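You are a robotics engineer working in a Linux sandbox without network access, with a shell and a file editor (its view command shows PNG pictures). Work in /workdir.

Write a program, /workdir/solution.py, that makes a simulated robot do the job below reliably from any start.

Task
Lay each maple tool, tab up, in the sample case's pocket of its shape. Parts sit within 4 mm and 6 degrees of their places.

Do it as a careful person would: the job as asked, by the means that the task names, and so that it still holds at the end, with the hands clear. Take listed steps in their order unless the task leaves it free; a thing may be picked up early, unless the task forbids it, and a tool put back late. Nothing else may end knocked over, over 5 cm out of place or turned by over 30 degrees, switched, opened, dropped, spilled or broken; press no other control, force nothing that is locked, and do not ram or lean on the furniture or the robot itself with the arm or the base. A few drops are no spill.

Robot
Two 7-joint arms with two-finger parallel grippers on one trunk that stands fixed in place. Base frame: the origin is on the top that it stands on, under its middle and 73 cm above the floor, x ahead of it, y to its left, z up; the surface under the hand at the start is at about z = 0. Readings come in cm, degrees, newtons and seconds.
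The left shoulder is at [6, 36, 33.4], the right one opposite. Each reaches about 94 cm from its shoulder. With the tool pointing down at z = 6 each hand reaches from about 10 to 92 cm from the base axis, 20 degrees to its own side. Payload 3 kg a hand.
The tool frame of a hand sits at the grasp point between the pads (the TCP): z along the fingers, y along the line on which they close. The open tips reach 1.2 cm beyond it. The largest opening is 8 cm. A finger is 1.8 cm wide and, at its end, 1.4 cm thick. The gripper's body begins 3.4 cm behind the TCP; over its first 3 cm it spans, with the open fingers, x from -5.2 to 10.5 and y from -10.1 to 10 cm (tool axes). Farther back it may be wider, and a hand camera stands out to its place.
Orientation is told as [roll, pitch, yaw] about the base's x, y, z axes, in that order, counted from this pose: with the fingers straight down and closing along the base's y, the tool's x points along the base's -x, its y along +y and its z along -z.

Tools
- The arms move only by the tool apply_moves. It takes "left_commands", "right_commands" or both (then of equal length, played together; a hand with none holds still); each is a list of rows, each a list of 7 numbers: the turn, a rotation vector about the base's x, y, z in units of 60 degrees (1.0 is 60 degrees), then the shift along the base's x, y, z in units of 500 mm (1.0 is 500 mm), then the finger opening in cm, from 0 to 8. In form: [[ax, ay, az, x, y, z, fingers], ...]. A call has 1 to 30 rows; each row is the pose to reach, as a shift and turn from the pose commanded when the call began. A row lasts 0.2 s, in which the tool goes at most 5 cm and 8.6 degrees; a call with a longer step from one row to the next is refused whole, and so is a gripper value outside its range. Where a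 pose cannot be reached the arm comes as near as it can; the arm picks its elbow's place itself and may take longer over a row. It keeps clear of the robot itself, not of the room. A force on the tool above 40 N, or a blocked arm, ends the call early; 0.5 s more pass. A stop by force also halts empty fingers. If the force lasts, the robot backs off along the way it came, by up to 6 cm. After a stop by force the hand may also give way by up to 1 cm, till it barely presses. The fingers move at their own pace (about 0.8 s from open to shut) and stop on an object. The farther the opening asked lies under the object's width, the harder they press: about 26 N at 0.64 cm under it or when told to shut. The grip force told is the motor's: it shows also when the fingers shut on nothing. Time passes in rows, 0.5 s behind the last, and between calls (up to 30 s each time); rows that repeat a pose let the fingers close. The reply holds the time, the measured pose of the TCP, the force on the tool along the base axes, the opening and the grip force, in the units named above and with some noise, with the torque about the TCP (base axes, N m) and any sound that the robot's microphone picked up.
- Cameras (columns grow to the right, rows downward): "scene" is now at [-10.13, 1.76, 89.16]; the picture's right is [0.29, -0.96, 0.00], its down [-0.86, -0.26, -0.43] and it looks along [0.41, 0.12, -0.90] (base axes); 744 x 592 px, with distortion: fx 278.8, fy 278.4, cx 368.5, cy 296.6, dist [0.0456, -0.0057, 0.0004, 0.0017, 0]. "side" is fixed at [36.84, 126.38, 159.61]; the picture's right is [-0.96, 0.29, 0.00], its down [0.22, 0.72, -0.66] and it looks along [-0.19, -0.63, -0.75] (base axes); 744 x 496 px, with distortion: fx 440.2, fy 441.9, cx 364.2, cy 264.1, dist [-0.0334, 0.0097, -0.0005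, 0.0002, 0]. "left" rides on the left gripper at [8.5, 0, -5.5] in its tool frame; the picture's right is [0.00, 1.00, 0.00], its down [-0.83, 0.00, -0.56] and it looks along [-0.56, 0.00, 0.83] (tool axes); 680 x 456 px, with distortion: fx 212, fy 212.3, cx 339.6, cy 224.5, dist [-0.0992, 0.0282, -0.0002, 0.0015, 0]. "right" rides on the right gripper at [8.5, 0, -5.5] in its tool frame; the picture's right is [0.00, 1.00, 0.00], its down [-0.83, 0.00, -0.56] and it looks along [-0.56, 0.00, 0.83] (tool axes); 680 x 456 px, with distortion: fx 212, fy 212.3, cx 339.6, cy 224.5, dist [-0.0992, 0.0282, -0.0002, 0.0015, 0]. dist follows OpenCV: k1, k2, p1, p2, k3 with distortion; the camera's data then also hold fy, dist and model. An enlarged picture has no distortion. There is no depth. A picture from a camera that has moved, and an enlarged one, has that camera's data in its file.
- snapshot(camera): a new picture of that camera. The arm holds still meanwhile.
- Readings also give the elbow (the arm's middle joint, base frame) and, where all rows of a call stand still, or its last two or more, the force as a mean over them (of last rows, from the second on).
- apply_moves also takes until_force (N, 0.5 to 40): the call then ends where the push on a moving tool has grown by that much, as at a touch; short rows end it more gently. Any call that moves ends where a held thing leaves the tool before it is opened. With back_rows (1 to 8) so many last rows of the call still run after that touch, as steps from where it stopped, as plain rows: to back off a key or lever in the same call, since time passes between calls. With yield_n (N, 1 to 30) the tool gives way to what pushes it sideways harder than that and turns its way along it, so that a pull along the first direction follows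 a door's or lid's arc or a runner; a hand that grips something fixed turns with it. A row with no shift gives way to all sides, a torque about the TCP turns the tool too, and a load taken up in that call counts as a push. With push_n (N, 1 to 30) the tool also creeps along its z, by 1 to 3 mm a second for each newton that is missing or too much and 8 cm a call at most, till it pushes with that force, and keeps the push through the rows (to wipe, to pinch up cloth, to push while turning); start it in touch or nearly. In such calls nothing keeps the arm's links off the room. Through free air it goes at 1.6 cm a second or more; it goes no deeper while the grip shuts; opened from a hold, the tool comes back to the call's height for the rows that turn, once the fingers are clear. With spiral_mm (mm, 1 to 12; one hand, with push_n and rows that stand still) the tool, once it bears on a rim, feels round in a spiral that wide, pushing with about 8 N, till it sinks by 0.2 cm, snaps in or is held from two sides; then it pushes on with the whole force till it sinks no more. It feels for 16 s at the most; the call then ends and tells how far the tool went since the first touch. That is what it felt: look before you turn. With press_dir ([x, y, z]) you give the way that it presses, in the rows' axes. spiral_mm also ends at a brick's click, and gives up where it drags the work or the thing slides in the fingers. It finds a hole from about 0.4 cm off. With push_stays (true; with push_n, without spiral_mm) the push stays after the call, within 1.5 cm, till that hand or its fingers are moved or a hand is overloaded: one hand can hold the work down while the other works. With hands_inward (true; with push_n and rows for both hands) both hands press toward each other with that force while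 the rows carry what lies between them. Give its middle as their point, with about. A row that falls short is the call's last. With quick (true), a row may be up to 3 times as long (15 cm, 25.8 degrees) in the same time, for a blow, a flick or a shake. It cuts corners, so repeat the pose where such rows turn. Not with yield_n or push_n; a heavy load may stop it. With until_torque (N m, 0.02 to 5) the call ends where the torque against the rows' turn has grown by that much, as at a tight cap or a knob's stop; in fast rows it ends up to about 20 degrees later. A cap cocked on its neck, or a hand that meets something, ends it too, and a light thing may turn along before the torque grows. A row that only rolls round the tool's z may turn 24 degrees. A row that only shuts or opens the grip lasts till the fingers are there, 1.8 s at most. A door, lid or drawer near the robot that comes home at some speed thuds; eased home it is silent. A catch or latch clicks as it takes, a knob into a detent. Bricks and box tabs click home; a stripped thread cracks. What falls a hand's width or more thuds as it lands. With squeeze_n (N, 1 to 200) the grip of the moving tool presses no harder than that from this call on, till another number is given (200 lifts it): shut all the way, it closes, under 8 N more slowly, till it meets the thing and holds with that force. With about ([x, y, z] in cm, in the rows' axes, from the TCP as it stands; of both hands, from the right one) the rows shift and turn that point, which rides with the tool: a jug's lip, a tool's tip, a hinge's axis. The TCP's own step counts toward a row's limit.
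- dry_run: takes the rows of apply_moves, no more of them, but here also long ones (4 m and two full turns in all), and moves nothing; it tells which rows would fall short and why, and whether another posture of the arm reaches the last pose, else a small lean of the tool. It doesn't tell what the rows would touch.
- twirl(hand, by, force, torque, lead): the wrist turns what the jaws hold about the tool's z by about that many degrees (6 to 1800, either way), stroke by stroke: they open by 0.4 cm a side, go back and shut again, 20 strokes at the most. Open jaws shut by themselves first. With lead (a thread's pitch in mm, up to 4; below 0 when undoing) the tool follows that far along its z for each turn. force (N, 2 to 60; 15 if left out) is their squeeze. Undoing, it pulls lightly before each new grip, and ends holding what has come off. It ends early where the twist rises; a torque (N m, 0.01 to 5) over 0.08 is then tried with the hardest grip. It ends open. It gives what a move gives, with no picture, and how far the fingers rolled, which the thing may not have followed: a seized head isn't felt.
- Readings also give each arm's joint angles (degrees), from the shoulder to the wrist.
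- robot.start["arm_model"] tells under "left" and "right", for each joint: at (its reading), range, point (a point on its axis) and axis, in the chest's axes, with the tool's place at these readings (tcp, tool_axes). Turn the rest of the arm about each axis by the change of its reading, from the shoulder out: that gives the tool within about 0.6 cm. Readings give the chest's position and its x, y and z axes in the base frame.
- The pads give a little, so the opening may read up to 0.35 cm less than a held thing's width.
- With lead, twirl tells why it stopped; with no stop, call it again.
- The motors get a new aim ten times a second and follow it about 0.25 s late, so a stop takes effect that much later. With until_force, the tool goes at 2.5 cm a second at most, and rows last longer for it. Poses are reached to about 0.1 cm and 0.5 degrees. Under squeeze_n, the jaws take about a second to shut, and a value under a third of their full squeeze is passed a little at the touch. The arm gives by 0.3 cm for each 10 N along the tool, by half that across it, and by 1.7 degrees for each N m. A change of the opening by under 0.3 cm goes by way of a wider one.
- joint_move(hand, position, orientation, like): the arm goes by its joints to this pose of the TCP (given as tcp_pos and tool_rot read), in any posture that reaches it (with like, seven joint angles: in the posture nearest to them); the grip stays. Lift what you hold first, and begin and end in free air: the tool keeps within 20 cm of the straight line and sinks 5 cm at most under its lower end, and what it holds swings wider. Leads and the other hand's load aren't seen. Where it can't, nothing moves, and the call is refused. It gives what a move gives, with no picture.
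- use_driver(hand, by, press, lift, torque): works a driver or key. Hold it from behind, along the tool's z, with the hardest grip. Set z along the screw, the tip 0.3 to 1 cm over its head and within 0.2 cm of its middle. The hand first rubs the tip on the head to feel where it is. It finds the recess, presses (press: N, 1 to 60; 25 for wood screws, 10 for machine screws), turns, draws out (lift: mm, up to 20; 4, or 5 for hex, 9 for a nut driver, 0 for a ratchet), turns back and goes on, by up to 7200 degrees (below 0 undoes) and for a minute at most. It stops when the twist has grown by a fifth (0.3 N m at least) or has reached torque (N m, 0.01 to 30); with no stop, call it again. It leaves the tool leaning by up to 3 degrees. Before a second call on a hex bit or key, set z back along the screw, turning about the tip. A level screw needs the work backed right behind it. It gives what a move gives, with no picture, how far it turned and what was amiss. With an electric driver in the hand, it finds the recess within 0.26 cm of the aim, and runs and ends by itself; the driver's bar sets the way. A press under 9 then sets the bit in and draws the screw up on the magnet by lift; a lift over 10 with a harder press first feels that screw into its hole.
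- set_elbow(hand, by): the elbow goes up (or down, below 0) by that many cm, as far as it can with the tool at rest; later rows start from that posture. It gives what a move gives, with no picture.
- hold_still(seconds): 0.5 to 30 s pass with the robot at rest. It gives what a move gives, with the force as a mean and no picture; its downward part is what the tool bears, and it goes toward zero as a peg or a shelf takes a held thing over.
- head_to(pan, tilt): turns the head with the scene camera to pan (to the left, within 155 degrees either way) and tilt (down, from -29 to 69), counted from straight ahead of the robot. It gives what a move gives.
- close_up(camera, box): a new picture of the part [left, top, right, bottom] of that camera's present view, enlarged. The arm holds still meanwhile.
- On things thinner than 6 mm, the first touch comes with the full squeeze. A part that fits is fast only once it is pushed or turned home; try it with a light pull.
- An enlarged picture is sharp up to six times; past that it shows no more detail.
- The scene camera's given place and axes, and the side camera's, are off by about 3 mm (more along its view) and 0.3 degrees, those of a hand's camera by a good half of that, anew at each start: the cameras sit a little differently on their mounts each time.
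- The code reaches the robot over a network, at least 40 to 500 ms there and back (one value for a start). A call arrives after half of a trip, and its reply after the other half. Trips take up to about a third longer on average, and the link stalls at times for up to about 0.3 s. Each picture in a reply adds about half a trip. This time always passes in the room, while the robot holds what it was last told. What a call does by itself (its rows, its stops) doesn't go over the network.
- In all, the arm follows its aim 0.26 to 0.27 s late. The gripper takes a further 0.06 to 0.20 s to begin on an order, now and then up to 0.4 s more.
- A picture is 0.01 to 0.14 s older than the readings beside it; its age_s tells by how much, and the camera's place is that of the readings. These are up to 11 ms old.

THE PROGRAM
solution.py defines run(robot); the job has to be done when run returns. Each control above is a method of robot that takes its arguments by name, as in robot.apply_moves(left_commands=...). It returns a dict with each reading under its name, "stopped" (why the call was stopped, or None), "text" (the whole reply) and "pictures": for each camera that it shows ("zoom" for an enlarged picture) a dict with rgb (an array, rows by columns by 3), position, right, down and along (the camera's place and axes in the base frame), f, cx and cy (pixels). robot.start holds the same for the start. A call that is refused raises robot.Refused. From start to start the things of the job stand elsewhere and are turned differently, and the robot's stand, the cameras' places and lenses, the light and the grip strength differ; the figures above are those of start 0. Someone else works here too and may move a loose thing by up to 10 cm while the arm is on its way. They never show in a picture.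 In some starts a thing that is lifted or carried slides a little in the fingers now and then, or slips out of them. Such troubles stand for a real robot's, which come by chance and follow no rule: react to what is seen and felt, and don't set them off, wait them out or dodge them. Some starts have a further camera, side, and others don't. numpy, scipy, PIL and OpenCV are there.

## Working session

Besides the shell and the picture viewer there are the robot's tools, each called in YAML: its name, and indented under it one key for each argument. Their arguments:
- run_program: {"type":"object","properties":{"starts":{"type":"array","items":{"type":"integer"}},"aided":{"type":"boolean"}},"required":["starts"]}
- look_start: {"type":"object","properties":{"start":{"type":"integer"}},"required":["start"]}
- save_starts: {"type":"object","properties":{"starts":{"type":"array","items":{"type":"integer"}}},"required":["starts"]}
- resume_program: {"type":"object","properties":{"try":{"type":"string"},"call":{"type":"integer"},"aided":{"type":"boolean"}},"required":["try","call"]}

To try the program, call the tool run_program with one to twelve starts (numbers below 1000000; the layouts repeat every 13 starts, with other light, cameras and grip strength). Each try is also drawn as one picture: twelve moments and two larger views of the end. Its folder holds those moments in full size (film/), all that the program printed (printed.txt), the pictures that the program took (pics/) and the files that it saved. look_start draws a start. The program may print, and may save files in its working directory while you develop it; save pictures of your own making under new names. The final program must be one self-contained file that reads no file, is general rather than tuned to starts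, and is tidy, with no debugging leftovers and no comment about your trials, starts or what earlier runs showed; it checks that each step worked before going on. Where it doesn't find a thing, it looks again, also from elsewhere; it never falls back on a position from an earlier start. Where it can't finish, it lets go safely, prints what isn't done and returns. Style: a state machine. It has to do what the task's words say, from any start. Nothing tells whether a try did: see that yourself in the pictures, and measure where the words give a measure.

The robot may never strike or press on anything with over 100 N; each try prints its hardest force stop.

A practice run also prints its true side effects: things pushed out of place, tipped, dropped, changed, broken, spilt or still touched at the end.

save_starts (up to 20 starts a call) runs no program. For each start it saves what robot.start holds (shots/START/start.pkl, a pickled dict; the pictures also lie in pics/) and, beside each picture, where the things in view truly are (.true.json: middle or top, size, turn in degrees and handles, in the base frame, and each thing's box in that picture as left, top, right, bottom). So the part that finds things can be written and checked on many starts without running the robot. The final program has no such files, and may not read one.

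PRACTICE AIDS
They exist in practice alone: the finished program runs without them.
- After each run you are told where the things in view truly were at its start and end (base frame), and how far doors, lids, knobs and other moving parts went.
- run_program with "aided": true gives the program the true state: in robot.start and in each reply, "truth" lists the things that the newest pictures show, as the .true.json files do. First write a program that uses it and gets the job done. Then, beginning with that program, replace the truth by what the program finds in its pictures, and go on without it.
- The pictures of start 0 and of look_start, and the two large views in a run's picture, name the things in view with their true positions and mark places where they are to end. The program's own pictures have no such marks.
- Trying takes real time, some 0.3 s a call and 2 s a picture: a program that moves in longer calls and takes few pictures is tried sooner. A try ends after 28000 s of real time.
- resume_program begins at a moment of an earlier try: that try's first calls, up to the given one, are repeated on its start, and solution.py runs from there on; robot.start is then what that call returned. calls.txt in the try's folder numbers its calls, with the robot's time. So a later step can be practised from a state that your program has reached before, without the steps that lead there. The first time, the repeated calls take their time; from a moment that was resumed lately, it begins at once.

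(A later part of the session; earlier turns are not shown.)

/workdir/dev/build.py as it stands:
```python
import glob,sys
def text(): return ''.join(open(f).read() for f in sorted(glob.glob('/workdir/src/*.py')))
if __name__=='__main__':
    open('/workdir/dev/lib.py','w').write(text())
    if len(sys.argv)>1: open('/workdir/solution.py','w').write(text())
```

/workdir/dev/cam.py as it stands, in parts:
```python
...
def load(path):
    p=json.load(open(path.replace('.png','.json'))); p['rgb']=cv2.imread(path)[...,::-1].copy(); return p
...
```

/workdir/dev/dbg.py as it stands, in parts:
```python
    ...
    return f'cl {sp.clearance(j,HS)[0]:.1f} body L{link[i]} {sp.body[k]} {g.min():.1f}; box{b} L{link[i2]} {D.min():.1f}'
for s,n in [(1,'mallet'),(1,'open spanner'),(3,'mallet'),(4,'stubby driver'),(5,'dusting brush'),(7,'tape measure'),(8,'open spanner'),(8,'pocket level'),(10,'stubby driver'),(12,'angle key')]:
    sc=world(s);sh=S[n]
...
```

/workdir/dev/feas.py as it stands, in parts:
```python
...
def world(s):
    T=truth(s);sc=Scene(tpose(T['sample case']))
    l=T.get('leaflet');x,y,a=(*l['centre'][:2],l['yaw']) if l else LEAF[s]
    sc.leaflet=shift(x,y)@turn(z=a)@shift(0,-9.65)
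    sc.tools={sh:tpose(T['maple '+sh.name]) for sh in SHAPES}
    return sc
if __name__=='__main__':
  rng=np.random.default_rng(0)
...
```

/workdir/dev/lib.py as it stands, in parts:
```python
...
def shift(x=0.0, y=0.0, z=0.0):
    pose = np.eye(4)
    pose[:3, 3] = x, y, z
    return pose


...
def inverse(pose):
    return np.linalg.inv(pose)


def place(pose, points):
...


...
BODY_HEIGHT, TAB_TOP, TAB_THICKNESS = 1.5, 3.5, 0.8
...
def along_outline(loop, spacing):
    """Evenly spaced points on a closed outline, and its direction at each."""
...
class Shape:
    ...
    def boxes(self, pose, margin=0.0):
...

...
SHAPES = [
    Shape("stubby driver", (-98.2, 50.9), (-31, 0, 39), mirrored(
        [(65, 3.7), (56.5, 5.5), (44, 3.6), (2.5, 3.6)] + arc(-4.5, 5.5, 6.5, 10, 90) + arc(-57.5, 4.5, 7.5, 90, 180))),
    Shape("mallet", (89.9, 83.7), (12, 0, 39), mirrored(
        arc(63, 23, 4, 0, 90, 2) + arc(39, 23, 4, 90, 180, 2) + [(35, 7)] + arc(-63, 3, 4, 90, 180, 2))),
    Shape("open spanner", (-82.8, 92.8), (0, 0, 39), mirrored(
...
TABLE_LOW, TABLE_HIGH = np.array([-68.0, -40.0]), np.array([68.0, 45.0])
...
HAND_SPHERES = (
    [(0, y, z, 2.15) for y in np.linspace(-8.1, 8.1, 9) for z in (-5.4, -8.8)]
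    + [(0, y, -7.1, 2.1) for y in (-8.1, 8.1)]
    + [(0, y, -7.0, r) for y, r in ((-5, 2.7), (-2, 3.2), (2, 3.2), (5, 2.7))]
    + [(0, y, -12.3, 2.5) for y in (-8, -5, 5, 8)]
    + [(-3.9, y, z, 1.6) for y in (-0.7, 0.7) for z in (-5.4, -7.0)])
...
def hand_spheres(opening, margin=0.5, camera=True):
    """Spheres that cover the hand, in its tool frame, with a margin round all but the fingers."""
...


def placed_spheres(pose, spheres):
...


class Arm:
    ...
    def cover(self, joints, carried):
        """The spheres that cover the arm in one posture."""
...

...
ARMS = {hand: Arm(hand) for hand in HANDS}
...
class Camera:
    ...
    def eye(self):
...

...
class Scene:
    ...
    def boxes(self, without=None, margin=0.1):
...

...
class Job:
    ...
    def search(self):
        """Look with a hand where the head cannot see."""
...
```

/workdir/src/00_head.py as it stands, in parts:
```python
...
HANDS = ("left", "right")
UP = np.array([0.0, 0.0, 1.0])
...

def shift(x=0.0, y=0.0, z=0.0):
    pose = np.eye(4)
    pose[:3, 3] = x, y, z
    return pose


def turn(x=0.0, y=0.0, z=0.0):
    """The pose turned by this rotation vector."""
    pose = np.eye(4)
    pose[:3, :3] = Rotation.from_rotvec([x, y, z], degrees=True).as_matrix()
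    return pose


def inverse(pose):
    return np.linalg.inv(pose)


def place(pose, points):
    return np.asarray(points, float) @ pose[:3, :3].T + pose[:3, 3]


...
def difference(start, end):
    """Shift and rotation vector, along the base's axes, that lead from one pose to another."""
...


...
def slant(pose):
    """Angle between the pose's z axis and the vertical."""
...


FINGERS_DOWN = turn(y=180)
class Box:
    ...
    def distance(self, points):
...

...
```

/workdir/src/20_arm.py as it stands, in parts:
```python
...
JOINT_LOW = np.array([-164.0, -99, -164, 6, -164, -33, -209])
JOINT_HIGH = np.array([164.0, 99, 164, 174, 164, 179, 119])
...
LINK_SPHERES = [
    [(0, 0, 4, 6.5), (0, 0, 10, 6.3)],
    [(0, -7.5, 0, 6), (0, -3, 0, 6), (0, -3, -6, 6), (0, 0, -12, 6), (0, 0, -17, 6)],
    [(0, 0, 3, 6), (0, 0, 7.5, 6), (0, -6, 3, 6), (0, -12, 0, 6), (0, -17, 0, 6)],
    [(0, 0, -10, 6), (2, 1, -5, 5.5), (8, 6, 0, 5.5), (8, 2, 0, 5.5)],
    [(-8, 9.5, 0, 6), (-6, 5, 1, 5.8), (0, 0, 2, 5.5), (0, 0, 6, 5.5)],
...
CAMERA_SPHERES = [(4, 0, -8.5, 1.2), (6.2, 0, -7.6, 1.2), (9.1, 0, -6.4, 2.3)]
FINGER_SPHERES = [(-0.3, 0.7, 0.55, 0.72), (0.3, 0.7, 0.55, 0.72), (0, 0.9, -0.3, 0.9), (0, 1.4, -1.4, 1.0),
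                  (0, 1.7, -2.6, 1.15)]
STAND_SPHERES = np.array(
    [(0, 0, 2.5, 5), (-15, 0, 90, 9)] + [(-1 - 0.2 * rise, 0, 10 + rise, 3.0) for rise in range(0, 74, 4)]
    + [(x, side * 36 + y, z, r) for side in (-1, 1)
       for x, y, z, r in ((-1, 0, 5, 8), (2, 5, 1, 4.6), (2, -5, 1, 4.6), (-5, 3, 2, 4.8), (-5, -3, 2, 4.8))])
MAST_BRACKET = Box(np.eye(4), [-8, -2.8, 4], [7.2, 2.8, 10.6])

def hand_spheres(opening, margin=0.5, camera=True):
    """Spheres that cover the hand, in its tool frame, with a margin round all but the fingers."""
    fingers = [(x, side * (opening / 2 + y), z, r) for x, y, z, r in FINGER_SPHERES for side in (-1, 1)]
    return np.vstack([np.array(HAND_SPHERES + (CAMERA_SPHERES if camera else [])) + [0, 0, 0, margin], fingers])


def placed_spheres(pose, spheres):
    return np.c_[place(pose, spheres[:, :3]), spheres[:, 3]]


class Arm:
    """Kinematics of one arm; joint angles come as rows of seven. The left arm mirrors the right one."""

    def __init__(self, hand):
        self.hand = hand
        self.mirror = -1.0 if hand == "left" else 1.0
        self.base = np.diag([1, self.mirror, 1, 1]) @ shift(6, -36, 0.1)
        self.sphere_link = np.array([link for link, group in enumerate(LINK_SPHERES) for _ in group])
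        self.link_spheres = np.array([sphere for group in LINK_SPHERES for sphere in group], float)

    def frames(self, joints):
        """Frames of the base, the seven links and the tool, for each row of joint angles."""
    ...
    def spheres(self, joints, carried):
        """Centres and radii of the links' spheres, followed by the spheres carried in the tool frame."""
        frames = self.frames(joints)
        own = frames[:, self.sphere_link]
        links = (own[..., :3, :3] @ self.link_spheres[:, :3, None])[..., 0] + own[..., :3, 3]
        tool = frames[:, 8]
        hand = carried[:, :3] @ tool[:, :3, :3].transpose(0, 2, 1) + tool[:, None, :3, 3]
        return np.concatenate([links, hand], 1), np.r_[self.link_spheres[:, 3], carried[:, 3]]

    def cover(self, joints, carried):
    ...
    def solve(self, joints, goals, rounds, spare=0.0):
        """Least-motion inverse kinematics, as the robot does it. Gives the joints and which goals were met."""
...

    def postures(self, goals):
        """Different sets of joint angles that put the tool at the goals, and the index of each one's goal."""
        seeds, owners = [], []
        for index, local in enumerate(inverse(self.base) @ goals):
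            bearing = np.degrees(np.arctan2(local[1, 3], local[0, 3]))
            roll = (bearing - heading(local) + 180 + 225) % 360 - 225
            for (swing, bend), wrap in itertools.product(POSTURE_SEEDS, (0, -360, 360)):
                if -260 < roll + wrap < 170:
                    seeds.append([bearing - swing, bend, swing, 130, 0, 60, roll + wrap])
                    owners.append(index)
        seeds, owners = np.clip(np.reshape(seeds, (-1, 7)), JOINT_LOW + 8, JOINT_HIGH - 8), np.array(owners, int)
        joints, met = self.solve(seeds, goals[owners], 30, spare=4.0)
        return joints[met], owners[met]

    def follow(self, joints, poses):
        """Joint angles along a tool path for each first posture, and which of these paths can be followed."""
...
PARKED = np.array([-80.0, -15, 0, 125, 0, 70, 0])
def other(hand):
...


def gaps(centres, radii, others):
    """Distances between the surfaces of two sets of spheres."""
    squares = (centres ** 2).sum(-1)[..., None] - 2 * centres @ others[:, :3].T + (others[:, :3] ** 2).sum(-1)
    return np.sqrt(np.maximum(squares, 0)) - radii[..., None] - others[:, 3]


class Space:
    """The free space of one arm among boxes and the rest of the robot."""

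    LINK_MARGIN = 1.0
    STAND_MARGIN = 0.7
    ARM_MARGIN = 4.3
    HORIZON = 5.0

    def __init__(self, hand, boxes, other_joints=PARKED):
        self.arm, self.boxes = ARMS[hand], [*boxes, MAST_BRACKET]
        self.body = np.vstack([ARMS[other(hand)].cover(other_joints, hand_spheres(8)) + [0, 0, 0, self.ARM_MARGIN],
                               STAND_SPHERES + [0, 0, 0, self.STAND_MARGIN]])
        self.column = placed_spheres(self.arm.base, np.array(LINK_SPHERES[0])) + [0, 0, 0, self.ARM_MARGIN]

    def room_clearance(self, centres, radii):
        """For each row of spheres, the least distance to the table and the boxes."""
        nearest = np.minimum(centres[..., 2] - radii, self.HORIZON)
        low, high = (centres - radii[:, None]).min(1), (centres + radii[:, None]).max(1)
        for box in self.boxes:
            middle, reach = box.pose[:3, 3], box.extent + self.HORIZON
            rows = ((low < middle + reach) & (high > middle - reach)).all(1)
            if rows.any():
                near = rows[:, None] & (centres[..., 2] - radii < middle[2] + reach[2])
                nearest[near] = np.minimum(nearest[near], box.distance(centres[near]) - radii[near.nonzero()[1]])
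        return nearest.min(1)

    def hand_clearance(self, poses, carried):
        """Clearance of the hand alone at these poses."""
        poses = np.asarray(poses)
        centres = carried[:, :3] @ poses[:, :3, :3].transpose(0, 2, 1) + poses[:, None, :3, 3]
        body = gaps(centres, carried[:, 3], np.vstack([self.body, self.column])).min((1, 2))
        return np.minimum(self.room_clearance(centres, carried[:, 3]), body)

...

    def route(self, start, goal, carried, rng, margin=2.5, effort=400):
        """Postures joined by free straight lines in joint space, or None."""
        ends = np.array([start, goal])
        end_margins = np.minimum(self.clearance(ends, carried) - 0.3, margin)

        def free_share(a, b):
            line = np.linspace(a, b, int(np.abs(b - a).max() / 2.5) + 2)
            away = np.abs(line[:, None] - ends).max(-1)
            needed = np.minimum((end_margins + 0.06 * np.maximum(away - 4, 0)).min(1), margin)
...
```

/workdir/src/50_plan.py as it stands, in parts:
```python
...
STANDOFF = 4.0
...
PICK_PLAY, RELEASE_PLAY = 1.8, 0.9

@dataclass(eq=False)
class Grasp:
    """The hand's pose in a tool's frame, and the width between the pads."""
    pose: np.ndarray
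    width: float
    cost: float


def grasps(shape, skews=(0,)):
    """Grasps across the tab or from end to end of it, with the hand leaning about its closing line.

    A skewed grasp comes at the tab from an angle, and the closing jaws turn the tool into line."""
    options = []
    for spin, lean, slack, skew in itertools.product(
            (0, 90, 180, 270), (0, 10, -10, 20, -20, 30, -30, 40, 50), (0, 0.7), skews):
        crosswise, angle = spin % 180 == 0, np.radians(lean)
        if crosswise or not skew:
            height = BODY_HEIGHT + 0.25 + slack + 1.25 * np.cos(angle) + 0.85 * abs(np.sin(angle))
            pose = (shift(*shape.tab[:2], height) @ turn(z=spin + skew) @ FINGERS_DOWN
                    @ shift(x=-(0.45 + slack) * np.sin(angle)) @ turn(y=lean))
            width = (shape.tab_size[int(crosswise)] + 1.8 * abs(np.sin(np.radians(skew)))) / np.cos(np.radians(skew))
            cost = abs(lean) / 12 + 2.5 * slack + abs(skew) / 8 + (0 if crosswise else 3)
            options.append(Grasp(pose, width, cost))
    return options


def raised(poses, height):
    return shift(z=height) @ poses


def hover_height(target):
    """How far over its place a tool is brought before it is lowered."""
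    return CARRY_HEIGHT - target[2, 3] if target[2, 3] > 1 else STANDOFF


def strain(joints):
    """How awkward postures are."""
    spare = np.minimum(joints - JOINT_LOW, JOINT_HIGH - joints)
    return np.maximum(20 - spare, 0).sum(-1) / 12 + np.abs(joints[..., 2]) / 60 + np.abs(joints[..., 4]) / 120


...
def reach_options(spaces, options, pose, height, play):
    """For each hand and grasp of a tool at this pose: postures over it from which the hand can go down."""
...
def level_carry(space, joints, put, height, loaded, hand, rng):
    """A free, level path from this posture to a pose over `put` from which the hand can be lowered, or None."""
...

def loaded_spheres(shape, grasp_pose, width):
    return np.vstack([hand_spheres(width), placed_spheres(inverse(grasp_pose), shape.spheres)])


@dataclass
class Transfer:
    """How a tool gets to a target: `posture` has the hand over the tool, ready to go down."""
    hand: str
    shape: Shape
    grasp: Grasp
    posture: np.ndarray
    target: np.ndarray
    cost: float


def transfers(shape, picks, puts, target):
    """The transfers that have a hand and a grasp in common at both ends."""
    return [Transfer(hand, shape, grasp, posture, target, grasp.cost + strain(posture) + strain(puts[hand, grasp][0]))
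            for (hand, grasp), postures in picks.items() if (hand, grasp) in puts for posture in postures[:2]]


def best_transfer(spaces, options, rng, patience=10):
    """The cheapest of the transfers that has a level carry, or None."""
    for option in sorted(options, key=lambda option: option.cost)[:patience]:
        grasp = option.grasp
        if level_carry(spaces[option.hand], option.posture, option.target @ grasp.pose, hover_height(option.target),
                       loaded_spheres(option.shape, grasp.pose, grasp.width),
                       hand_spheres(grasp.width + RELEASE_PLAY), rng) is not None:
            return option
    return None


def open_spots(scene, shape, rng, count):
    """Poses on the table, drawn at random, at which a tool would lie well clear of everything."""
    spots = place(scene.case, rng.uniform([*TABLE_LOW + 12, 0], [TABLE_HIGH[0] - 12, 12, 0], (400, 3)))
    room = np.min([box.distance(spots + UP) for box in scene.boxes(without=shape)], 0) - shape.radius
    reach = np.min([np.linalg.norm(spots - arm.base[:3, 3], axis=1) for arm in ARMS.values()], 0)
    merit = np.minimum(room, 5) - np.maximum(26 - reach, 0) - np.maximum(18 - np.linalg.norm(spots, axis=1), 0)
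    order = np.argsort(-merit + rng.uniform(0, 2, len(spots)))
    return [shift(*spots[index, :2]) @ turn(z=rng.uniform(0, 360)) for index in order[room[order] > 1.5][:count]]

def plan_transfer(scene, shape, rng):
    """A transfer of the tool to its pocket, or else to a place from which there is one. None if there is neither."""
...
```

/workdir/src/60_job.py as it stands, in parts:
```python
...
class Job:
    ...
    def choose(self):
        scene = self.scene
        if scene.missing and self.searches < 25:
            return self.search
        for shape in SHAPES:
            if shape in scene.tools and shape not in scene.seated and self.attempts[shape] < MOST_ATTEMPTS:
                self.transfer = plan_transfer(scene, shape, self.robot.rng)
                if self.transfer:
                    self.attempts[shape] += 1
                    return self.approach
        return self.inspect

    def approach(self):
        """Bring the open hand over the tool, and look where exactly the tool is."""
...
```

```bash
cd /workdir/dev; cat > t3.py <<'E'
from lib import *
import pickle,re
np.set_printoptions(precision=1,suppress=True,linewidth=170)
out=pickle.load(open('../runs/010_start9/out.pkl','rb'))
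HS=hand_spheres(3,0);A=ARMS['right'];n=len(HAND_SPHERES)
rows=[]
for o in out:
    if o['kind']==2: continue
    m=re.search(r'\(row (\d+): ([^;]*); short by ([\d.]+) cm',o['text'])
    if not m: print(o['kind'],o['text'][:60]);continue
    k=int(m[1])-8
    if k<1: continue
    P=o['poses'][k+7];c=np.array([6,36. if o['kind']==0 else -36.])
    d=(P[:2,3]-c)/np.linalg.norm(P[:2,3]-c);P=shift(*d*float(m[3]))@P
    S=placed_spheres(P,HS);r=np.linalg.norm(S[:,:2]-c,axis=1)-S[:,3]
    fr=A.cover(o['q'][k],HS[:0]);rl=np.linalg.norm(fr[:,:2]-c,axis=1)-fr[:,3];L=A.sphere_link
    loc=place(inverse(P),[*c,S[r[:n].argmin(),2]])
    rows.append((o['kind'],round(r[:n].min(),1),HS[r[:n].argmin(),:3],'z',S[r[:n].argmin(),2].round(1),'cam',r[n:n+3].min().round(1),'fing',r[n+3:].min().round(1),'L5,6,7',np.array([rl[L==l].min() for l in (5,6,7)]),'axis in hand',loc,m[2][:14],m[3]))
for r in sorted(rows,key=lambda r:r[:2]): print(*r)
E
python t3.py
```

```text
0 8.1 [  0.    8.  -12.3] z 15.1 cam 18.6 fing 16.9 L5,6,7 [11.2  7.7  9.8] axis in hand [ -7.3  13.5 -17.7] the arm would  1.2
0 8.6 [  0.    8.  -12.3] z 16.8 cam 12.7 fing 16.5 L5,6,7 [18.   9.5 11.2] axis in hand [  7.9  14.6 -16.5] the arm would  0.7
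0 9.1 [  0.    8.  -12.3] z 15.2 cam 19.6 fing 18.2 L5,6,7 [ 9.5  8.6 11.2] axis in hand [ -7.7  13.9 -18.7] the arm would  0.6
0 9.9 [  0.    8.  -12.3] z 19.6 cam 19.0 fing 16.4 L5,6,7 [13.  14.6 14.7] axis in hand [  1.2  20.4 -12.6] the arm would  0.8
0 10.1 [  0.    8.  -12.3] z 19.8 cam 20.2 fing 16.6 L5,6,7 [13.1 14.6 14.6] axis in hand [ -0.8  20.5 -12.6] the arm would  1.1
0 10.5 [ 0.   8.1 -5.4] z 14.3 cam 18.2 fing 16.0 L5,6,7 [15.1 17.2 15.8] axis in hand [ 3.2 20.2 -3.4] the arm would  1.2
0 10.6 [-3.9  0.7 -5.4] z 11.3 cam 18.9 fing 13.7 L5,6,7 [18.1 12.3 11.5] axis in hand [-14.8   6.1  -4.2] the arm would  0.5
0 10.6 [  0.    8.  -12.3] z 14.7 cam 19.8 fing 16.5 L5,6,7 [ 9.3 15.7 15.2] axis in hand [  2.3  20.8 -11.2] the arm would  1.0
0 10.7 [ 0.   8.1 -5.4] z 11.0 cam 20.4 fing 13.7 L5,6,7 [24.8 17.3 15.1] axis in hand [-10.2  14.1  -0.3] the arm would  0.7
0 10.7 [  0.   -8.  -12.3] z 18.8 cam 20.2 fing 15.1 L5,6,7 [21.  13.4 13.3] axis in hand [-11.1 -15.3 -12. ] the arm would  0.7
0 10.8 [ 0.   8.1 -5.4] z 9.4 cam 20.2 fing 13.4 L5,6,7 [21.1 16.8 14.5] axis in hand [-10.6  13.2   0.1] the arm would  1.2
0 10.9 [ 0.   8.1 -5.4] z 11.6 cam 21.3 fing 15.9 L5,6,7 [19.9 17.2 16. ] axis in hand [-6.3 19.2 -2.8] the arm would  0.8
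0 10.9 [ 0.   8.1 -5.4] z 9.6 cam 16.7 fing 15.8 L5,6,7 [13.3 17.1 16. ] axis in hand [ 6.8 19.  -2.7] the arm would  0.7
0 10.9 [  0.   -8.  -12.3] z 17.6 cam 19.5 fing 14.3 L5,6,7 [18.5 12.5 12.4] axis in hand [-12.6 -12.5 -12. ] the arm would  0.5
0 11.0 [ 0.   8.1 -5.4] z 11.5 cam 15.4 fing 14.7 L5,6,7 [15.2 20.4 17.3] axis in hand [ 6.5 17.2  1.5] the arm would  1.1
0 11.2 [  0.    8.  -12.3] z 19.7 cam 22.1 fing 18.6 L5,6,7 [11.3 13.6 14.8] axis in hand [ -7.1  19.4 -15.2] the arm would  1.0
0 11.3 [ 0.  -8.1 -5.4] z 13.1 cam 14.3 fing 14.7 L5,6,7 [ 9.9 16.3 16.9] axis in hand [  8.7 -16.1   1.1] the arm would  0.8
0 11.7 [  0.    8.  -12.3] z 16.2 cam 19.5 fing 18.0 L5,6,7 [13.1  5.   9.2] axis in hand [-12.5   7.  -19. ] the arm would  1.2
0 12.1 [-3.9  0.7 -7. ] z 14.4 cam 20.0 fing 16.1 L5,6,7 [16.6  9.6 10.7] axis in hand [-16.5   5.9  -8.4] the arm would  1.3
0 12.2 [  0.    8.  -12.3] z 21.9 cam 12.8 fing 16.7 L5,6,7 [13.5 12.8 13.4] axis in hand [ 13.2  14.4 -13.2] the arm would  1.1
0 12.5 [ 0.   8.1 -5.4] z 11.6 cam 9.9 fing 10.9 L5,6,7 [14.2 20.2 16.1] axis in hand [9.9 7.9 5.4] the arm would  1.3
0 13.4 [ 0.  -6.1 -5.4] z 13.3 cam 9.5 fing 10.8 L5,6,7 [13.1 17.8 16.6] axis in hand [10.5 -6.   6. ] the arm would  1.0
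0 15.1 [-3.9  0.7 -7. ] z 12.3 cam 23.2 fing 19.7 L5,6,7 [13.7 13.4 14.7] axis in hand [-20.3   3.7  -8.7] the arm would  0.4
0 17.7 [ 0. -2. -7.] z 13.7 cam 10.3 fing 18.5 L5,6,7 [ 9.4 17.  16.5] axis in hand [20.3 -4.9 -3.2] the arm would  1.0
1 10.1 [  0.    8.  -12.3] z 16.1 cam 20.5 fing 16.2 L5,6,7 [12.3 14.4 14.8] axis in hand [ -5.2  19.5 -12.7] the arm would  0.4
1 10.4 [  0.    8.  -12.3] z 15.3 cam 20.3 fing 16.6 L5,6,7 [12.5 14.8 15.1] axis in hand [ -1.2  20.8 -12.4] the arm would  0.9
1 10.7 [  0.    8.  -12.3] z 15.9 cam 16.0 fing 15.8 L5,6,7 [10.4 14.3 14.3] axis in hand [  8.3  18.2 -11.9] the arm would  0.8
```

```bash
cd /workdir/src; python - <<'E'
p='/workdir/src/00_head.py';s=open(p).read()
i=s.index("def shift(");j=s.index("def inverse")
s=s[:i]+'''def shift(x=0.0, y=0.0, z=0.0):
    """The pose shifted by this much; arrays give a stack of poses."""
    steps = np.stack(np.broadcast_arrays(x, y, z), -1)
    pose = np.tile(np.eye(4), steps.shape[:-1] + (1, 1))
    pose[..., :3, 3] = steps
    return pose


def turn(x=0.0, y=0.0, z=0.0):
    """The pose turned by this rotation vector; arrays give a stack of poses."""
    spins = np.stack(np.broadcast_arrays(x, y, z), -1)
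    pose = np.tile(np.eye(4), spins.shape[:-1] + (1, 1))
    pose[..., :3, :3] = Rotation.from_rotvec(spins, degrees=True).as_matrix()
    return pose


'''+s[j:]
s=s.replace('''    return np.asarray(points, float) @ pose[:3, :3].T + pose[:3, 3]
''','''    """The points of a frame, seen from where its pose is given; a stack of poses gives a stack of point sets."""
    offsets = pose[:, None, :3, 3] if pose.ndim == 3 else pose[:3, 3]
    return np.asarray(points, float) @ pose[..., :3, :3].swapaxes(-1, -2) + offsets
''')
open(p,'w').write(s)

p='/workdir/src/20_arm.py';s=open(p).read()
i=s.index("def hand_spheres");j=s.index("def placed_spheres")
s=s[:i]+'''def hand_spheres(opening, margin=0.5, camera=True):
    """Spheres that cover the hand, in its tool frame, with a margin round all but the fingers.

    An array of openings gives a stack of such sets."""
    body = np.array(HAND_SPHERES + (CAMERA_SPHERES if camera else [])) + [0, 0, 0, margin]
    shut = np.vstack([body, FINGER_SPHERES, np.multiply(FINGER_SPHERES, [1, -1, 1, 1])])
    sides = np.r_[np.zeros(len(body)), np.repeat([1, -1], len(FINGER_SPHERES))]
    return shut + np.multiply.outer(opening, np.outer(sides, [0, 0.5, 0, 0]))


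HAND_COUNT = len(hand_spheres(0))


'''+s[j:]
s=s.replace('''        tool = frames[:, 8]
        hand = carried[:, :3] @ tool[:, :3, :3].transpose(0, 2, 1) + tool[:, None, :3, 3]
        return np.concatenate([links, hand], 1), np.r_[self.link_spheres[:, 3], carried[:, 3]]
''','''        centres = np.concatenate([links, place(frames[:, 8], carried[..., :3])], 1)
        return centres, np.r_[self.link_spheres[:, 3], radii_of(carried)]
''')
s=s.replace('''class Arm:
''','''def radii_of(spheres):
    return np.atleast_2d(spheres[..., 3])[0]


class Arm:
''')
i=s.index("    LINK_MARGIN = 1.0");j=s.index("    def room_clearance")
s=s[:i]+'''    LINK_MARGIN = 1.0
    STAND_MARGIN = 0.7
    ARM_MARGIN = 4.0  # the robot keeps its arms this far from each other and from themselves
    HORIZON = 5.0

    def __init__(self, hand, boxes, other_joints=PARKED):
        self.arm, self.boxes = ARMS[hand], [*boxes, MAST_BRACKET]
        self.fellow = ARMS[other(hand)].cover(other_joints, hand_spheres(8))
        self.column = placed_spheres(self.arm.base, np.array(LINK_SPHERES[0]))

'''+s[j:]
i=s.index("    def hand_clearance");j=s.index("    def route")
s=s[:i]+'''    def robot_clearance(self, centres, radii, margins):
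        """For each row of spheres, the least distance to the stand, the other arm and this arm's own column."""
        arms = least_gaps(centres, radii + margins, np.vstack([self.fellow, self.column]))
        return np.minimum(arms, least_gaps(centres, radii + self.STAND_MARGIN, STAND_SPHERES))

    def hand_clearance(self, poses, hand):
        """Clearance of the hand alone at these poses."""
        centres, radii = place(poses, hand[..., :3]), radii_of(hand)
        return np.minimum(self.room_clearance(centres, radii), self.robot_clearance(centres, radii, self.ARM_MARGIN))

    def clearance(self, joints, carried):
        """Clearance of the whole arm for each row of joint angles. `carried` covers the hand, then any load."""
        centres, radii = self.arm.spheres(joints, carried)
        link = np.r_[self.arm.sphere_link, 8 + (np.arange(carried.shape[-2]) >= HAND_COUNT)]
        margins = np.where(link < 9, self.ARM_MARGIN, self.STAND_MARGIN)
        moving, lower, outer, inner = link >= 2, link >= 3, link >= 6, (link == 1) | (link == 2)
        room = self.room_clearance(centres[:, moving], (radii + self.LINK_MARGIN * (link < 7))[moving])
        robot = self.robot_clearance(centres[:, lower], radii[lower], margins[lower])
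        a, b = centres[:, outer], centres[:, inner]
        squares = (a ** 2).sum(-1)[:, :, None] - 2 * a @ b.transpose(0, 2, 1) + (b ** 2).sum(-1)[:, None]
        own = (np.sqrt(np.maximum(squares, 0)) - (radii + margins)[outer][:, None] - radii[inner]).min((1, 2))
        return np.minimum(room, np.minimum(robot, own))

'''+s[j:]
i=s.index("def gaps");j=s.index("class Space")
s=s[:i]+'''def least_gaps(centres, radii, others, horizon=6.0):
    """For each row of spheres, the least distance between their surfaces and those of the others."""
    low, high = centres.min((0, 1), initial=np.inf), centres.max((0, 1), initial=-np.inf)
    beyond = np.maximum(np.maximum(low - others[:, :3], others[:, :3] - high), 0)
    others = others[np.linalg.norm(beyond, axis=1) < others[:, 3] + radii.max() + horizon]
    squares = (centres ** 2).sum(-1)[..., None] - 2 * centres @ others[:, :3].T + (others[:, :3] ** 2).sum(-1)
    return (np.sqrt(np.maximum(squares, 0)) - radii[:, None] - others[:, 3]).min((1, 2), initial=horizon)


'''+s[j:]
open(p,'w').write(s)

p='/workdir/src/50_plan.py';s=open(p).read()
i=s.index("@dataclass(eq=False)");j=s.index("def raised")
s=s[:i]+'''@dataclass(eq=False)
class Grasp:
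    """How a tool is taken, in its own frame. The hand comes from `standoff` to `entry` with its jaws at `opening`;
    once they have shut to `width`, it is at `pose`. That differs from `entry` if they draw the tool into line."""
    pose: np.ndarray
    width: float
    cost: float
    entry: np.ndarray
    standoff: np.ndarray
    opening: float


def tab_sites(shape, slides=(0,)):
    """Places to grip the tab, across or from end to end: x, y, the hand's turn, the width, the height underneath."""
    (x, y, _), (length, thickness, _) = shape.tab, shape.tab_size
    return ([(x + slide * (length / 2 - 0.6), y, spin, thickness, BODY_HEIGHT) for slide in slides for spin in (0, 180)]
            + [(x, y, spin, length, BODY_HEIGHT) for spin in (90, 270)])


def body_sites(shape):
    """Places to grip the body, given like those of the tab."""
    sites = []
    for spin in (0, 90, 180, 270):
        axes = turn(z=spin)[:2, :2]
        along, across = (along_outline(shape.outline, 0.1)[0] @ axes).T
        for middle in np.linspace(along.min() + 0.6, along.max() - 0.6, round(np.ptp(along) / 0.6)):
            strip = across[np.abs(along - middle) < 0.9]
            if np.ptp(strip) < 5.5:
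                sites.append((*axes @ [middle, (strip.min() + strip.max()) / 2], spin, np.ptp(strip), 0))
    return sites


def hand_poses(sites, lean, slack, skew=0, offset=0, roll=0):
    """Poses of a hand that leans about its closing line, with its tips `slack` higher than they could be."""
    x, y, spin, _, floor = np.transpose(sites)
    angle = np.radians(lean)
    height = floor + 0.25 + slack + 1.25 * np.cos(angle) + 0.85 * np.abs(np.sin(angle))
    return (shift(x, y, height) @ turn(z=spin + skew) @ FINGERS_DOWN @ shift(-(0.45 + slack) * np.sin(angle), offset)
            @ turn(x=roll) @ turn(y=lean))


def plain_grasps(shape):
    """Grasps of the tab that leave the tool as it lies."""
    options = []
    for site, lean, slack in itertools.product(tab_sites(shape), (0, 10, -10, 20, -20, 30, -30, 40, 50), (0, 0.7)):
        pose, width = hand_poses(site, lean, slack), site[3]
        cost = abs(lean) / 12 + 2.5 * slack + 3 * (width > TAB_THICKNESS)
        options.append(Grasp(pose, width, cost, pose, raised(pose, STANDOFF), width + PICK_PLAY))
    return options


'''+s[j:]
i=s.index("def loaded_spheres")
s=s[:i]+'''def loaded_spheres(shape, grasp_pose, width):
    return np.vstack([hand_spheres(width), placed_spheres(inverse(grasp_pose), shape.spheres)])


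class TightSpot:
    """Breeds a grasp for a tool that lies where the hand barely fits.

    The genes are the site, the lean, the skew, the sideways offset, the roll, the slack and the way of approach."""

    LOW, HIGH = np.array([0, -40, -35, -1, -1, 0, -0.3]), np.array([1, 75, 35, 1, 1, 1, 1])
    ROOM_ENOUGH = 0.9

    def __init__(self, space, shape, pose, rng):
        self.space, self.pose, self.rng, self.shape = space, pose, rng, shape
        tab, body = tab_sites(shape, (-1, -0.5, 0, 0.5, 1)), body_sites(shape)
        self.sites = np.array(tab * (len(body) // len(tab) + 1) + body)
        self.surface = np.insert(shape.edge_points[::4], 3, -0.15, 1)

    def grasps(self, genes):
        """One Grasp whose fields are stacks, with a row for each row of genes."""
        choice, lean, skew, offset, roll, slack, way = genes.T
        sites = self.sites[(choice * 0.9999 * len(self.sites)).astype(int)]
        width, on_tab = sites[:, 3], sites[:, 4] > 0
        span = (width + 1.8 * np.abs(np.sin(np.radians(skew)))) / np.cos(np.radians(skew)) + 1.3
        offset = offset * np.maximum(8 - span, 0) / 2
        opening, slack = np.minimum(span + 2 * np.abs(offset), 8), slack * np.where(on_tab, 0.9, 0.65)
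        roll = roll * np.degrees(np.arcsin(slack / (opening / 2 + 1)))
        entry = hand_poses(sites, lean, slack, skew, offset, roll)
        standoff = entry @ turn(y=-way * lean) @ shift(z=-STANDOFF) @ turn(y=way * lean)
        cost = (np.abs(lean) / 12 + np.abs(skew) / 6 + np.abs(offset) + np.abs(roll) / 3 + 2.5 * slack
                + 3 * (width > TAB_THICKNESS) + 10 * (span > 8))
        return Grasp(hand_poses(sites, lean, slack), width, cost, entry, standoff, opening)

    def hand_room(self, grasps):
        """Clearance of the hand from the tool and its surroundings, and of the tool once it is drawn into line."""
        hand, radii = hand_spheres(grasps.opening), radii_of(hand_spheres(0))
        halfway = (grasps.entry * 3 + grasps.standoff) / 4
        own = np.minimum(*(least_gaps(place(poses, hand[..., :3]), radii, self.surface)
                           for poses in (grasps.entry, halfway)))
        drawn = place(self.pose @ grasps.entry @ inverse(grasps.pose), self.shape.spheres[:, :3])
        drawn[..., 2] = np.maximum(drawn[..., 2], self.pose[2, 3] + 1.5)
        room = self.space.room_clearance(drawn, np.full(drawn.shape[1], 0.1))
        hand[:, -2 * len(FINGER_SPHERES):, 2] -= 0.4
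        return np.min([4 * (own - 0.15), room, *(self.space.hand_clearance(self.pose @ poses, hand)
                                                 for poses in (grasps.entry, grasps.standoff))], 0)

    def judge(self, genes, joints):
        """Postures near the given ones at the grasps' standoffs, their clearance on the way in, and their merit."""
        grasps, arm = self.grasps(genes), self.space.arm
        joints, met = arm.solve(joints, self.pose @ grasps.standoff, 12, spare=4.0)
        trails, good = arm.follow(joints, [self.pose @ grasps.entry])
        hand = hand_spheres(grasps.opening)
        hand[:, -2 * len(FINGER_SPHERES):, 2] -= 0.4
        room = np.min([self.hand_room(grasps), *(self.space.clearance(trails[:, end], hand) for end in (0, 1))], 0)
        room = np.where(met & good, room, -50)
        return joints, room, np.minimum(room, self.ROOM_ENOUGH) - 0.04 * (grasps.cost + strain(joints))

    def breed(self, generations=30):
        """The best grasp found and the posture at its standoff, or None."""
        rng, arm, span = self.rng, self.space.arm, self.HIGH - self.LOW
        genes = rng.uniform(self.LOW, self.HIGH, (6000, len(span)))
        room = np.concatenate([self.hand_room(self.grasps(part)) for part in np.array_split(genes, 12)])
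        genes = genes[np.argsort(-np.minimum(room, 0) - 0.5 * rng.random(len(room)))[:250]]
        goals = self.pose @ self.grasps(genes).standoff
        joints, owners = arm.postures(goals, rng)
        if not len(joints):
            return None
        genes = genes[owners]
        for generation in range(generations):
            joints, room, merit = self.judge(genes, joints)
            order = np.argsort(-merit)
            kin = np.unique(np.c_[genes[order, 0], np.round(joints[order] / 40)], axis=0, return_index=True)[1]
            best = order[np.sort(kin)[:40 - generation]]
            parents = np.repeat(best, 240 // len(best))
            vigour = rng.random((len(parents), 1)) * (np.diff(parents, prepend=-1) == 0)[:, None]
            change = rng.normal(size=genes[parents].shape) * np.r_[0, 0.1 * span[1:]]
            result = genes[best[0]], joints[best[0]], room[best[0]]
            genes = np.clip(genes[parents] + vigour * change, self.LOW, self.HIGH)
            joints = joints[parents] + vigour * rng.normal(size=(len(parents), 7)) * 10
        genes, posture, room = result
        fields = vars(self.grasps(genes[None])).values()
        return (Grasp(*(values[0] for values in fields)), posture, room) if room > 0 else None


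@dataclass
class Transfer:
    """How a tool gets to a target: `posture` has the hand at the grasp's standoff."""
    hand: str
    shape: Shape
    grasp: Grasp
    posture: np.ndarray
    target: np.ndarray
    cost: float
    ends: list


class Planner:
    """Finds out how one tool gets into its pocket."""

    def __init__(self, scene, shape, rng):
        self.scene, self.shape, self.rng = scene, shape, rng
        self.spaces = {hand: Space(hand, scene.boxes(without=shape)) for hand in HANDS}
        self.plain = plain_grasps(shape)
        self.seats = [(seat, self.puts(self.plain, seat)) for seat in scene.seats(shape)]

    def picks(self, grasps, pose):
        return reach_options(self.spaces, grasps, pose, STANDOFF, PICK_PLAY)

    def puts(self, grasps, target):
        return reach_options(self.spaces, grasps, target, hover_height(target), RELEASE_PLAY)

    def transfer(self, picks, targets, level, patience=8):
        """The cheapest transfer that has a hand and a grasp in common at both ends, and a way between them."""
        options = [Transfer(hand, self.shape, grasp, posture, target,
                            grasp.cost + strain(posture) + strain(puts[hand, grasp][0]), puts[hand, grasp])
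                   for target, puts in targets for (hand, grasp), postures in picks.items() if (hand, grasp) in puts
                   for posture in postures[:2]]
        for option in sorted(options, key=lambda option: option.cost)[:patience if level else 2]:
            space, grasp = self.spaces[option.hand], option.grasp
            loaded = loaded_spheres(self.shape, grasp.pose, grasp.width)
            if level:
                way = level_carry(space, option.posture, option.target @ grasp.pose, hover_height(option.target),
                                  loaded, hand_spheres(grasp.width + RELEASE_PLAY), self.rng)
            else:
                way = space.route(option.posture, option.ends[0], loaded, self.rng)
            if way is not None:
                return option
        return None

    def open_spots(self, count):
        """Poses on the table, drawn at random, at which the tool would lie well clear of everything."""
        scene, rng = self.scene, self.rng
        spots = place(scene.case, rng.uniform([*TABLE_LOW + 12, 0], [TABLE_HIGH[0] - 12, 12, 0], (400, 3)))
        room = np.min([box.distance(spots + UP) for box in scene.boxes(without=self.shape)], 0) - self.shape.radius
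        reach = np.min([np.linalg.norm(spots - arm.base[:3, 3], axis=1) for arm in ARMS.values()], 0)
        merit = np.minimum(room, 5) - np.maximum(26 - reach, 0) - np.maximum(18 - np.linalg.norm(spots, axis=1), 0)
        merit -= np.linalg.norm(spots - scene.tools[self.shape][:3, 3], axis=1) / 25
        order = np.argsort(-merit + rng.uniform(0, 3, len(spots)))
        return [shift(*spots[index, :2]) @ turn(z=rng.uniform(0, 360)) for index in order[room[order] > 1.5][:count]]

    def way_from(self, picks):
        """A transfer with one of these picks: level if that can be, and to the pocket rather than to the table."""
        grasps = list({grasp: None for _, grasp in picks})
        seats = [(seat, self.puts(grasps, seat)) for seat, _ in self.seats]
        onward = list({grasp: None for _, puts in self.seats for _, grasp in puts})
        for level in (True, False):
            found = self.transfer(picks, seats, level)
            for spot in [] if found else self.open_spots(24):
                first = self.transfer(picks, [(spot, self.puts(grasps, spot))], level, patience=3)
                if first and self.transfer(self.picks(onward, spot), self.seats, True, patience=3):
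                    return first
            if found:
                return found
        return None

    def plan(self):
        pose = self.scene.tools[self.shape]
        picks = self.picks(self.plain, pose)
        found = picks and self.way_from(picks)
        if not found:
            bred = {hand: TightSpot(space, self.shape, pose, self.rng).breed() for hand, space in self.spaces.items()}
            picks = {(hand, result[0]): [result[1]] for hand, result in bred.items() if result}
            found = picks and self.way_from(picks)
        return found or None
'''
open(p,'w').write(s)
p='/workdir/src/20_arm.py';s=open(p).read()
s=s.replace('''    def postures(self, goals):
        """Different sets of joint angles that put the tool at the goals, and the index of each one's goal."""
''','''    def postures(self, goals, rng=None):
        """Different sets of joint angles that put the tool at the goals, and the index of each one's goal.

        With `rng`, contorted ones are among them."""
''')
s=s.replace('''        seeds, owners = np.clip(np.reshape(seeds, (-1, 7)), JOINT_LOW + 8, JOINT_HIGH - 8), np.array(owners, int)
''','''        seeds, owners = np.reshape(seeds, (-1, 7)), np.array(owners, int)
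        if rng:
            seeds = seeds + rng.normal(size=seeds.shape) * [20, 40, 40, 20, 60, 30, 60]
        seeds = np.clip(seeds, JOINT_LOW + 8, JOINT_HIGH - 8)
''')
open(p,'w').write(s)
p='/workdir/src/60_job.py';s=open(p).read()
s=s.replace("plan_transfer(scene, shape, self.robot.rng)","Planner(scene, shape, self.robot.rng).plan()")
open(p,'w').write(s)
E
cd ../dev; python build.py; cat > hard.py <<'E'
from feas import *
HARD=[(1,'dusting brush'),(1,'pocket level'),(9,'pocket level'),(9,'angle key'),(7,'clamp'),(1,'clamp'),(4,'stubby driver'),(7,'tape measure'),(8,'pocket level'),(12,'angle key')]
if __name__=='__main__':
 for s,n in HARD[int(sys.argv[1])::2]:
    sc=world(s);sh=S[n]
    for o in SHAPES[:SHAPES.index(sh)]: sc.tools[o]=sc.seats(o)[0]
    for seed in range(2):
      for h in HANDS:
        rng=np.random.default_rng(seed);t0=time.time()
        sp=Space(h,sc.boxes(without=sh));r=TightSpot(sp,sh,sc.tools[sh],rng).breed();t1=time.time()
        if r:
            g=r[0];d,a=difference(g.pose,g.entry)
            rt=sp.route(PARKED,r[1],hand_spheres(g.opening),rng)
            print(s,n,h,'room',round(r[2],2),'cost',round(g.cost,1),'w',round(g.width,1),'open',round(g.opening,1),'at',g.pose[:3,3],'lean',round(180-slant(g.pose)),'d',d,a,r[1].round(),round(t1-t0,1),'route',rt and len(rt),round(time.time()-t1,1),flush=True)
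        else: print(s,n,h,None,round(t1-t0,1),flush=True)
E
export OMP_NUM_THREADS=1 OPENBLAS_NUM_THREADS=1; time (python hard.py 0 > r1.txt 2>&1 &  python hard.py 1 > r2.txt 2>&1; wait); cat r1.txt r2.txt
```

```text
1 dusting brush left None 5.0
1 dusting brush right None 4.2
1 dusting brush left None 4.6
1 dusting brush right None 4.4
9 pocket level left room 0.78 cost 12.4 w 3.0 open 5.1 at [0.  0.9 3.7] lean 60 d [-0.4 -0.   0. ] [ 0.1 -6.9  1.2] [-20.  53.  37. 100.  23.  68.  39.] 4.1 route 3 0.0
9 pocket level right None 4.7
9 pocket level left room 0.65 cost 12.4 w 3.0 open 7.9 at [0.  0.7 3.5] lean 60 d [1.5 0.3 0. ] [ 0.  -0.6  9.9] [-25.  59.  45. 100.  18.  62.  53.] 4.1 route 3 0.0
9 pocket level right None 4.8
7 clamp left room 0.9 cost 5.1 w 4.5 open 5.9 at [ 3.1 -0.2  1.9] lean 19 d [-0. -0.  0.] [-0.   0.  -0.5] [-74.  39.  52. 140. -34.  19. -63.] 4.9 route 2 0.0
7 clamp right None 1.3
7 clamp left room 0.91 cost 5.2 w 4.5 open 5.9 at [ 3.1 -0.2  1.9] lean 19 d [-0. -0.  0.] [-0.  0. -1.] [-73.  38.  51. 140. -32.  19. -66.] 4.9 route 4 0.1
7 clamp right None 1.3
4 stubby driver left room 0.9 cost 1.5 w 0.8 open 2.5 at [3.7 0.  1.8] lean 8 d [-0.   0.2  0. ] [-0.1 -0.   0.3] [ 59.  30.  24. 129. -45.  21.  64.] 3.9 route 5 0.1
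4 stubby driver right room 0.93 cost 2.9 w 0.7 open 2.9 at [ 3.2 -0.   2. ] lean 11 d [0.  0.4 0. ] [-1.2  0.  -1.1] [ 93.  14.   3. 160. 157. -16.  -2.] 3.4 route 3 0.1
4 stubby driver left room 0.9 cost 3.9 w 1.1 open 2.7 at [4.8 0.  1.8] lean 0 d [0.  0.1 0. ] [-0.1  0.  -0.1] [ 53.  32.  31. 127. -33.  29.  53.] 3.8 route 4 0.5
4 stubby driver right room 0.91 cost 2.9 w 0.8 open 2.3 at [3.9 0.  1.9] lean 26 d [-0.   0.1  0. ] [0.4 0.  0.2] [-14.  52.  80. 169. -78.  75.  23.] 3.4 route 4 1.0
8 pocket level left room 0.9 cost 4.5 w 0.8 open 3.2 at [-0.8 -0.   3.2] lean 13 d [ 0.1 -0.2  0. ] [-0.  -0.  19.1] [  48.   14.  -16.  159. -160.  -21.   -4.] 3.3 route 3 0.1
8 pocket level right room 0.9 cost 6.1 w 0.8 open 5.9 at [ 0.9 -0.   3.7] lean 0 d [ 0.  -1.9  0. ] [7.3 0.  0.1] [ 80.  28.  -1. 124.  -6.  21. -60.] 3.9 route 3 0.3
8 pocket level left room 0.91 cost 8.4 w 0.8 open 8.0 at [-0.6 -0.   3.8] lean 17 d [-0.2  2.9  0. ] [-6.4 -0.2  3.1] [-17.  23.  50. 156. 156. -28.  24.] 3.2 route 2 0.0
8 pocket level right room 0.91 cost 5.6 w 0.8 open 5.8 at [-0.3 -0.   3.4] lean 16 d [-0.4  1.7  0. ] [-0.4 -0.  12.1] [ 54.  38.  22. 111.   5.  33. -89.] 4.2 route 3 0.3
1 pocket level left room 0.92 cost 10.5 w 0.8 open 5.9 at [-1.9  0.   3.8] lean 60 d [0.4 1.8 0. ] [ -0.   0. -13.] [ 3. 48. 22. 99. 61. 51. 45.] 3.9 route 4 0.1
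1 pocket level right room 0.31 cost 12.9 w 0.8 open 4.1 at [1.5 0.  4.1] lean 52 d [-0.3  0.9  0. ] [-2.8 -0.8 29.5] [19. 47. -7. 96. 58. 72. 41.] 4.7 route None 1.6
1 pocket level left room 0.91 cost 10.7 w 0.8 open 4.4 at [-1.9  0.   3.8] lean 61 d [0.3 1.1 0. ] [ -0.3   0.  -18.6] [ 7. 49. 18. 96. 60. 58. 45.] 3.9 route 4 0.1
1 pocket level right room 0.36 cost 13.3 w 0.8 open 4.7 at [1.9 0.  4. ] lean 51 d [-0.5  1.1  0. ] [-4.2 -1.1 29.3] [18. 45. -4. 96. 55. 71. 45.] 4.5 route None 1.6
9 angle key left room 0.97 cost 6.1 w 1.0 open 2.7 at [-3.8  1.   2.1] lean 22 d [ 0.  -0.2  0. ] [-0.2 -0.   0.3] [ 89.  80. -62.  57.  45.  80. 114.] 4.8 route 4 0.6
9 angle key right room 0.91 cost 5.6 w 1.0 open 2.4 at [-3.8  1.   1.9] lean 23 d [ 0. -0.  0.] [-0.5 -0.   0.1] [-70.  56.  61. 145. -88.  23.  -6.] 4.3 route 3 0.1
9 angle key left room 0.95 cost 5.6 w 1.0 open 2.4 at [-3.8  1.   1.9] lean 23 d [ 0. -0.  0.] [-0.4 -0.   0.1] [ 89.  79. -59.  59.  41.  79. 114.] 4.9 route 4 0.7
9 angle key right room 1.07 cost 7.0 w 0.8 open 2.1 at [-1.9  1.   3.9] lean 60 d [-0. -0.  0.] [ 0.  -0.  -0.1] [ 12.  20. -11. 148. 105.  60.  15.] 4.5 route 2 0.0
1 clamp left room 0.9 cost 5.0 w 0.8 open 2.5 at [-2.   1.9  3.8] lean 7 d [-0.   0.1  0. ] [-6.  -0.2  3. ] [  18.   27.   59.  144.  -49.   40. -142.] 4.4 route 4 0.4
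1 clamp right room 0.92 cost 6.0 w 0.8 open 2.4 at [-1.7  1.9  4.1] lean 17 d [-0.   0.1  0. ] [-5.5 -0.1  3.1] [  27.    9.   38.  156. -140.    0.  -77.] 4.4 route 5 0.3
1 clamp left room 0.9 cost 5.0 w 0.8 open 2.4 at [-2.   1.9  3.5] lean 8 d [-0.   0.1  0. ] [-8.6 -0.2  2.9] [  37.   20.   43.  143.  -39.   37. -147.] 4.4 route 3 0.2
1 clamp right room 0.9 cost 5.1 w 0.8 open 2.5 at [-2.   1.9  3.5] lean 8 d [-0.   0.1  0. ] [-8.  -0.2  3.2] [ -29.   51.   81.  168. -104.   49.   46.] 4.5 route 5 1.1
7 tape measure left room 0.84 cost 12.7 w 0.8 open 7.9 at [ 1.  -0.   4.2] lean 31 d [ 0.4 -2.6  0. ] [10.4  0.9  9.4] [ -42.   86.   78.  168.  -77.  106. -112.] 3.3 route 5 1.5
7 tape measure right room 0.79 cost 11.8 w 0.8 open 8.0 at [ 1. -0.  4.] lean 32 d [ 0.4 -2.7  0. ] [8.6 0.7 9.2] [ 48.  37.  40. 136.  27. -18. -72.] 3.0 route 4 0.2
7 tape measure left room 0.88 cost 12.3 w 0.8 open 7.9 at [ 0.8 -0.   4.2] lean 35 d [ 0.3 -2.7  0. ] [9.5 0.6 7.2] [ 142.  -70. -100.  168.  -69.   93. -118.] 3.2 route 5 0.1
7 tape measure right room 0.81 cost 12.0 w 0.8 open 7.9 at [ 1.  -0.   4.1] lean 31 d [ 0.4 -2.6  0. ] [9.  0.7 9.4] [  27.   47.   46.  122. -112.   10.   46.] 3.1 route 4 0.4
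12 angle key left room 0.9 cost 3.3 w 0.8 open 4.0 at [-1.1  1.   3.3] lean 23 d [0.  0.9 0. ] [-0.2  0.  -1. ] [ 76.  28.  10. 126. -71.  16.  97.] 3.5 route 5 0.4
12 angle key right room 0.94 cost 5.4 w 0.8 open 3.3 at [-1.2  1.   3.4] lean 30 d [0.1 0.5 0. ] [ -0.5   0.  -11.2] [ -15.   75.   80.  170.  -78.   97. -142.] 2.9 route 6 1.2
12 angle key left room 0.9 cost 3.2 w 0.8 open 4.1 at [-1.   1.   3.2] lean 24 d [0. 1. 0.] [ 0.  -0.  -1.1] [ 91.  28.  -5. 127. -66.  11.  96.] 3.4 route 5 0.5
12 angle key right room 0.95 cost 5.1 w 0.8 open 4.5 at [-0.   1.   3.3] lean 32 d [0.1 1.1 0. ] [ 0.  -0.  -7.8] [ -14.   73.   79.  170.  -79.   98. -145.] 3.4 route None 2.4
real	1m33.273s
user	2m45.424s
sys	0m6.221s
```

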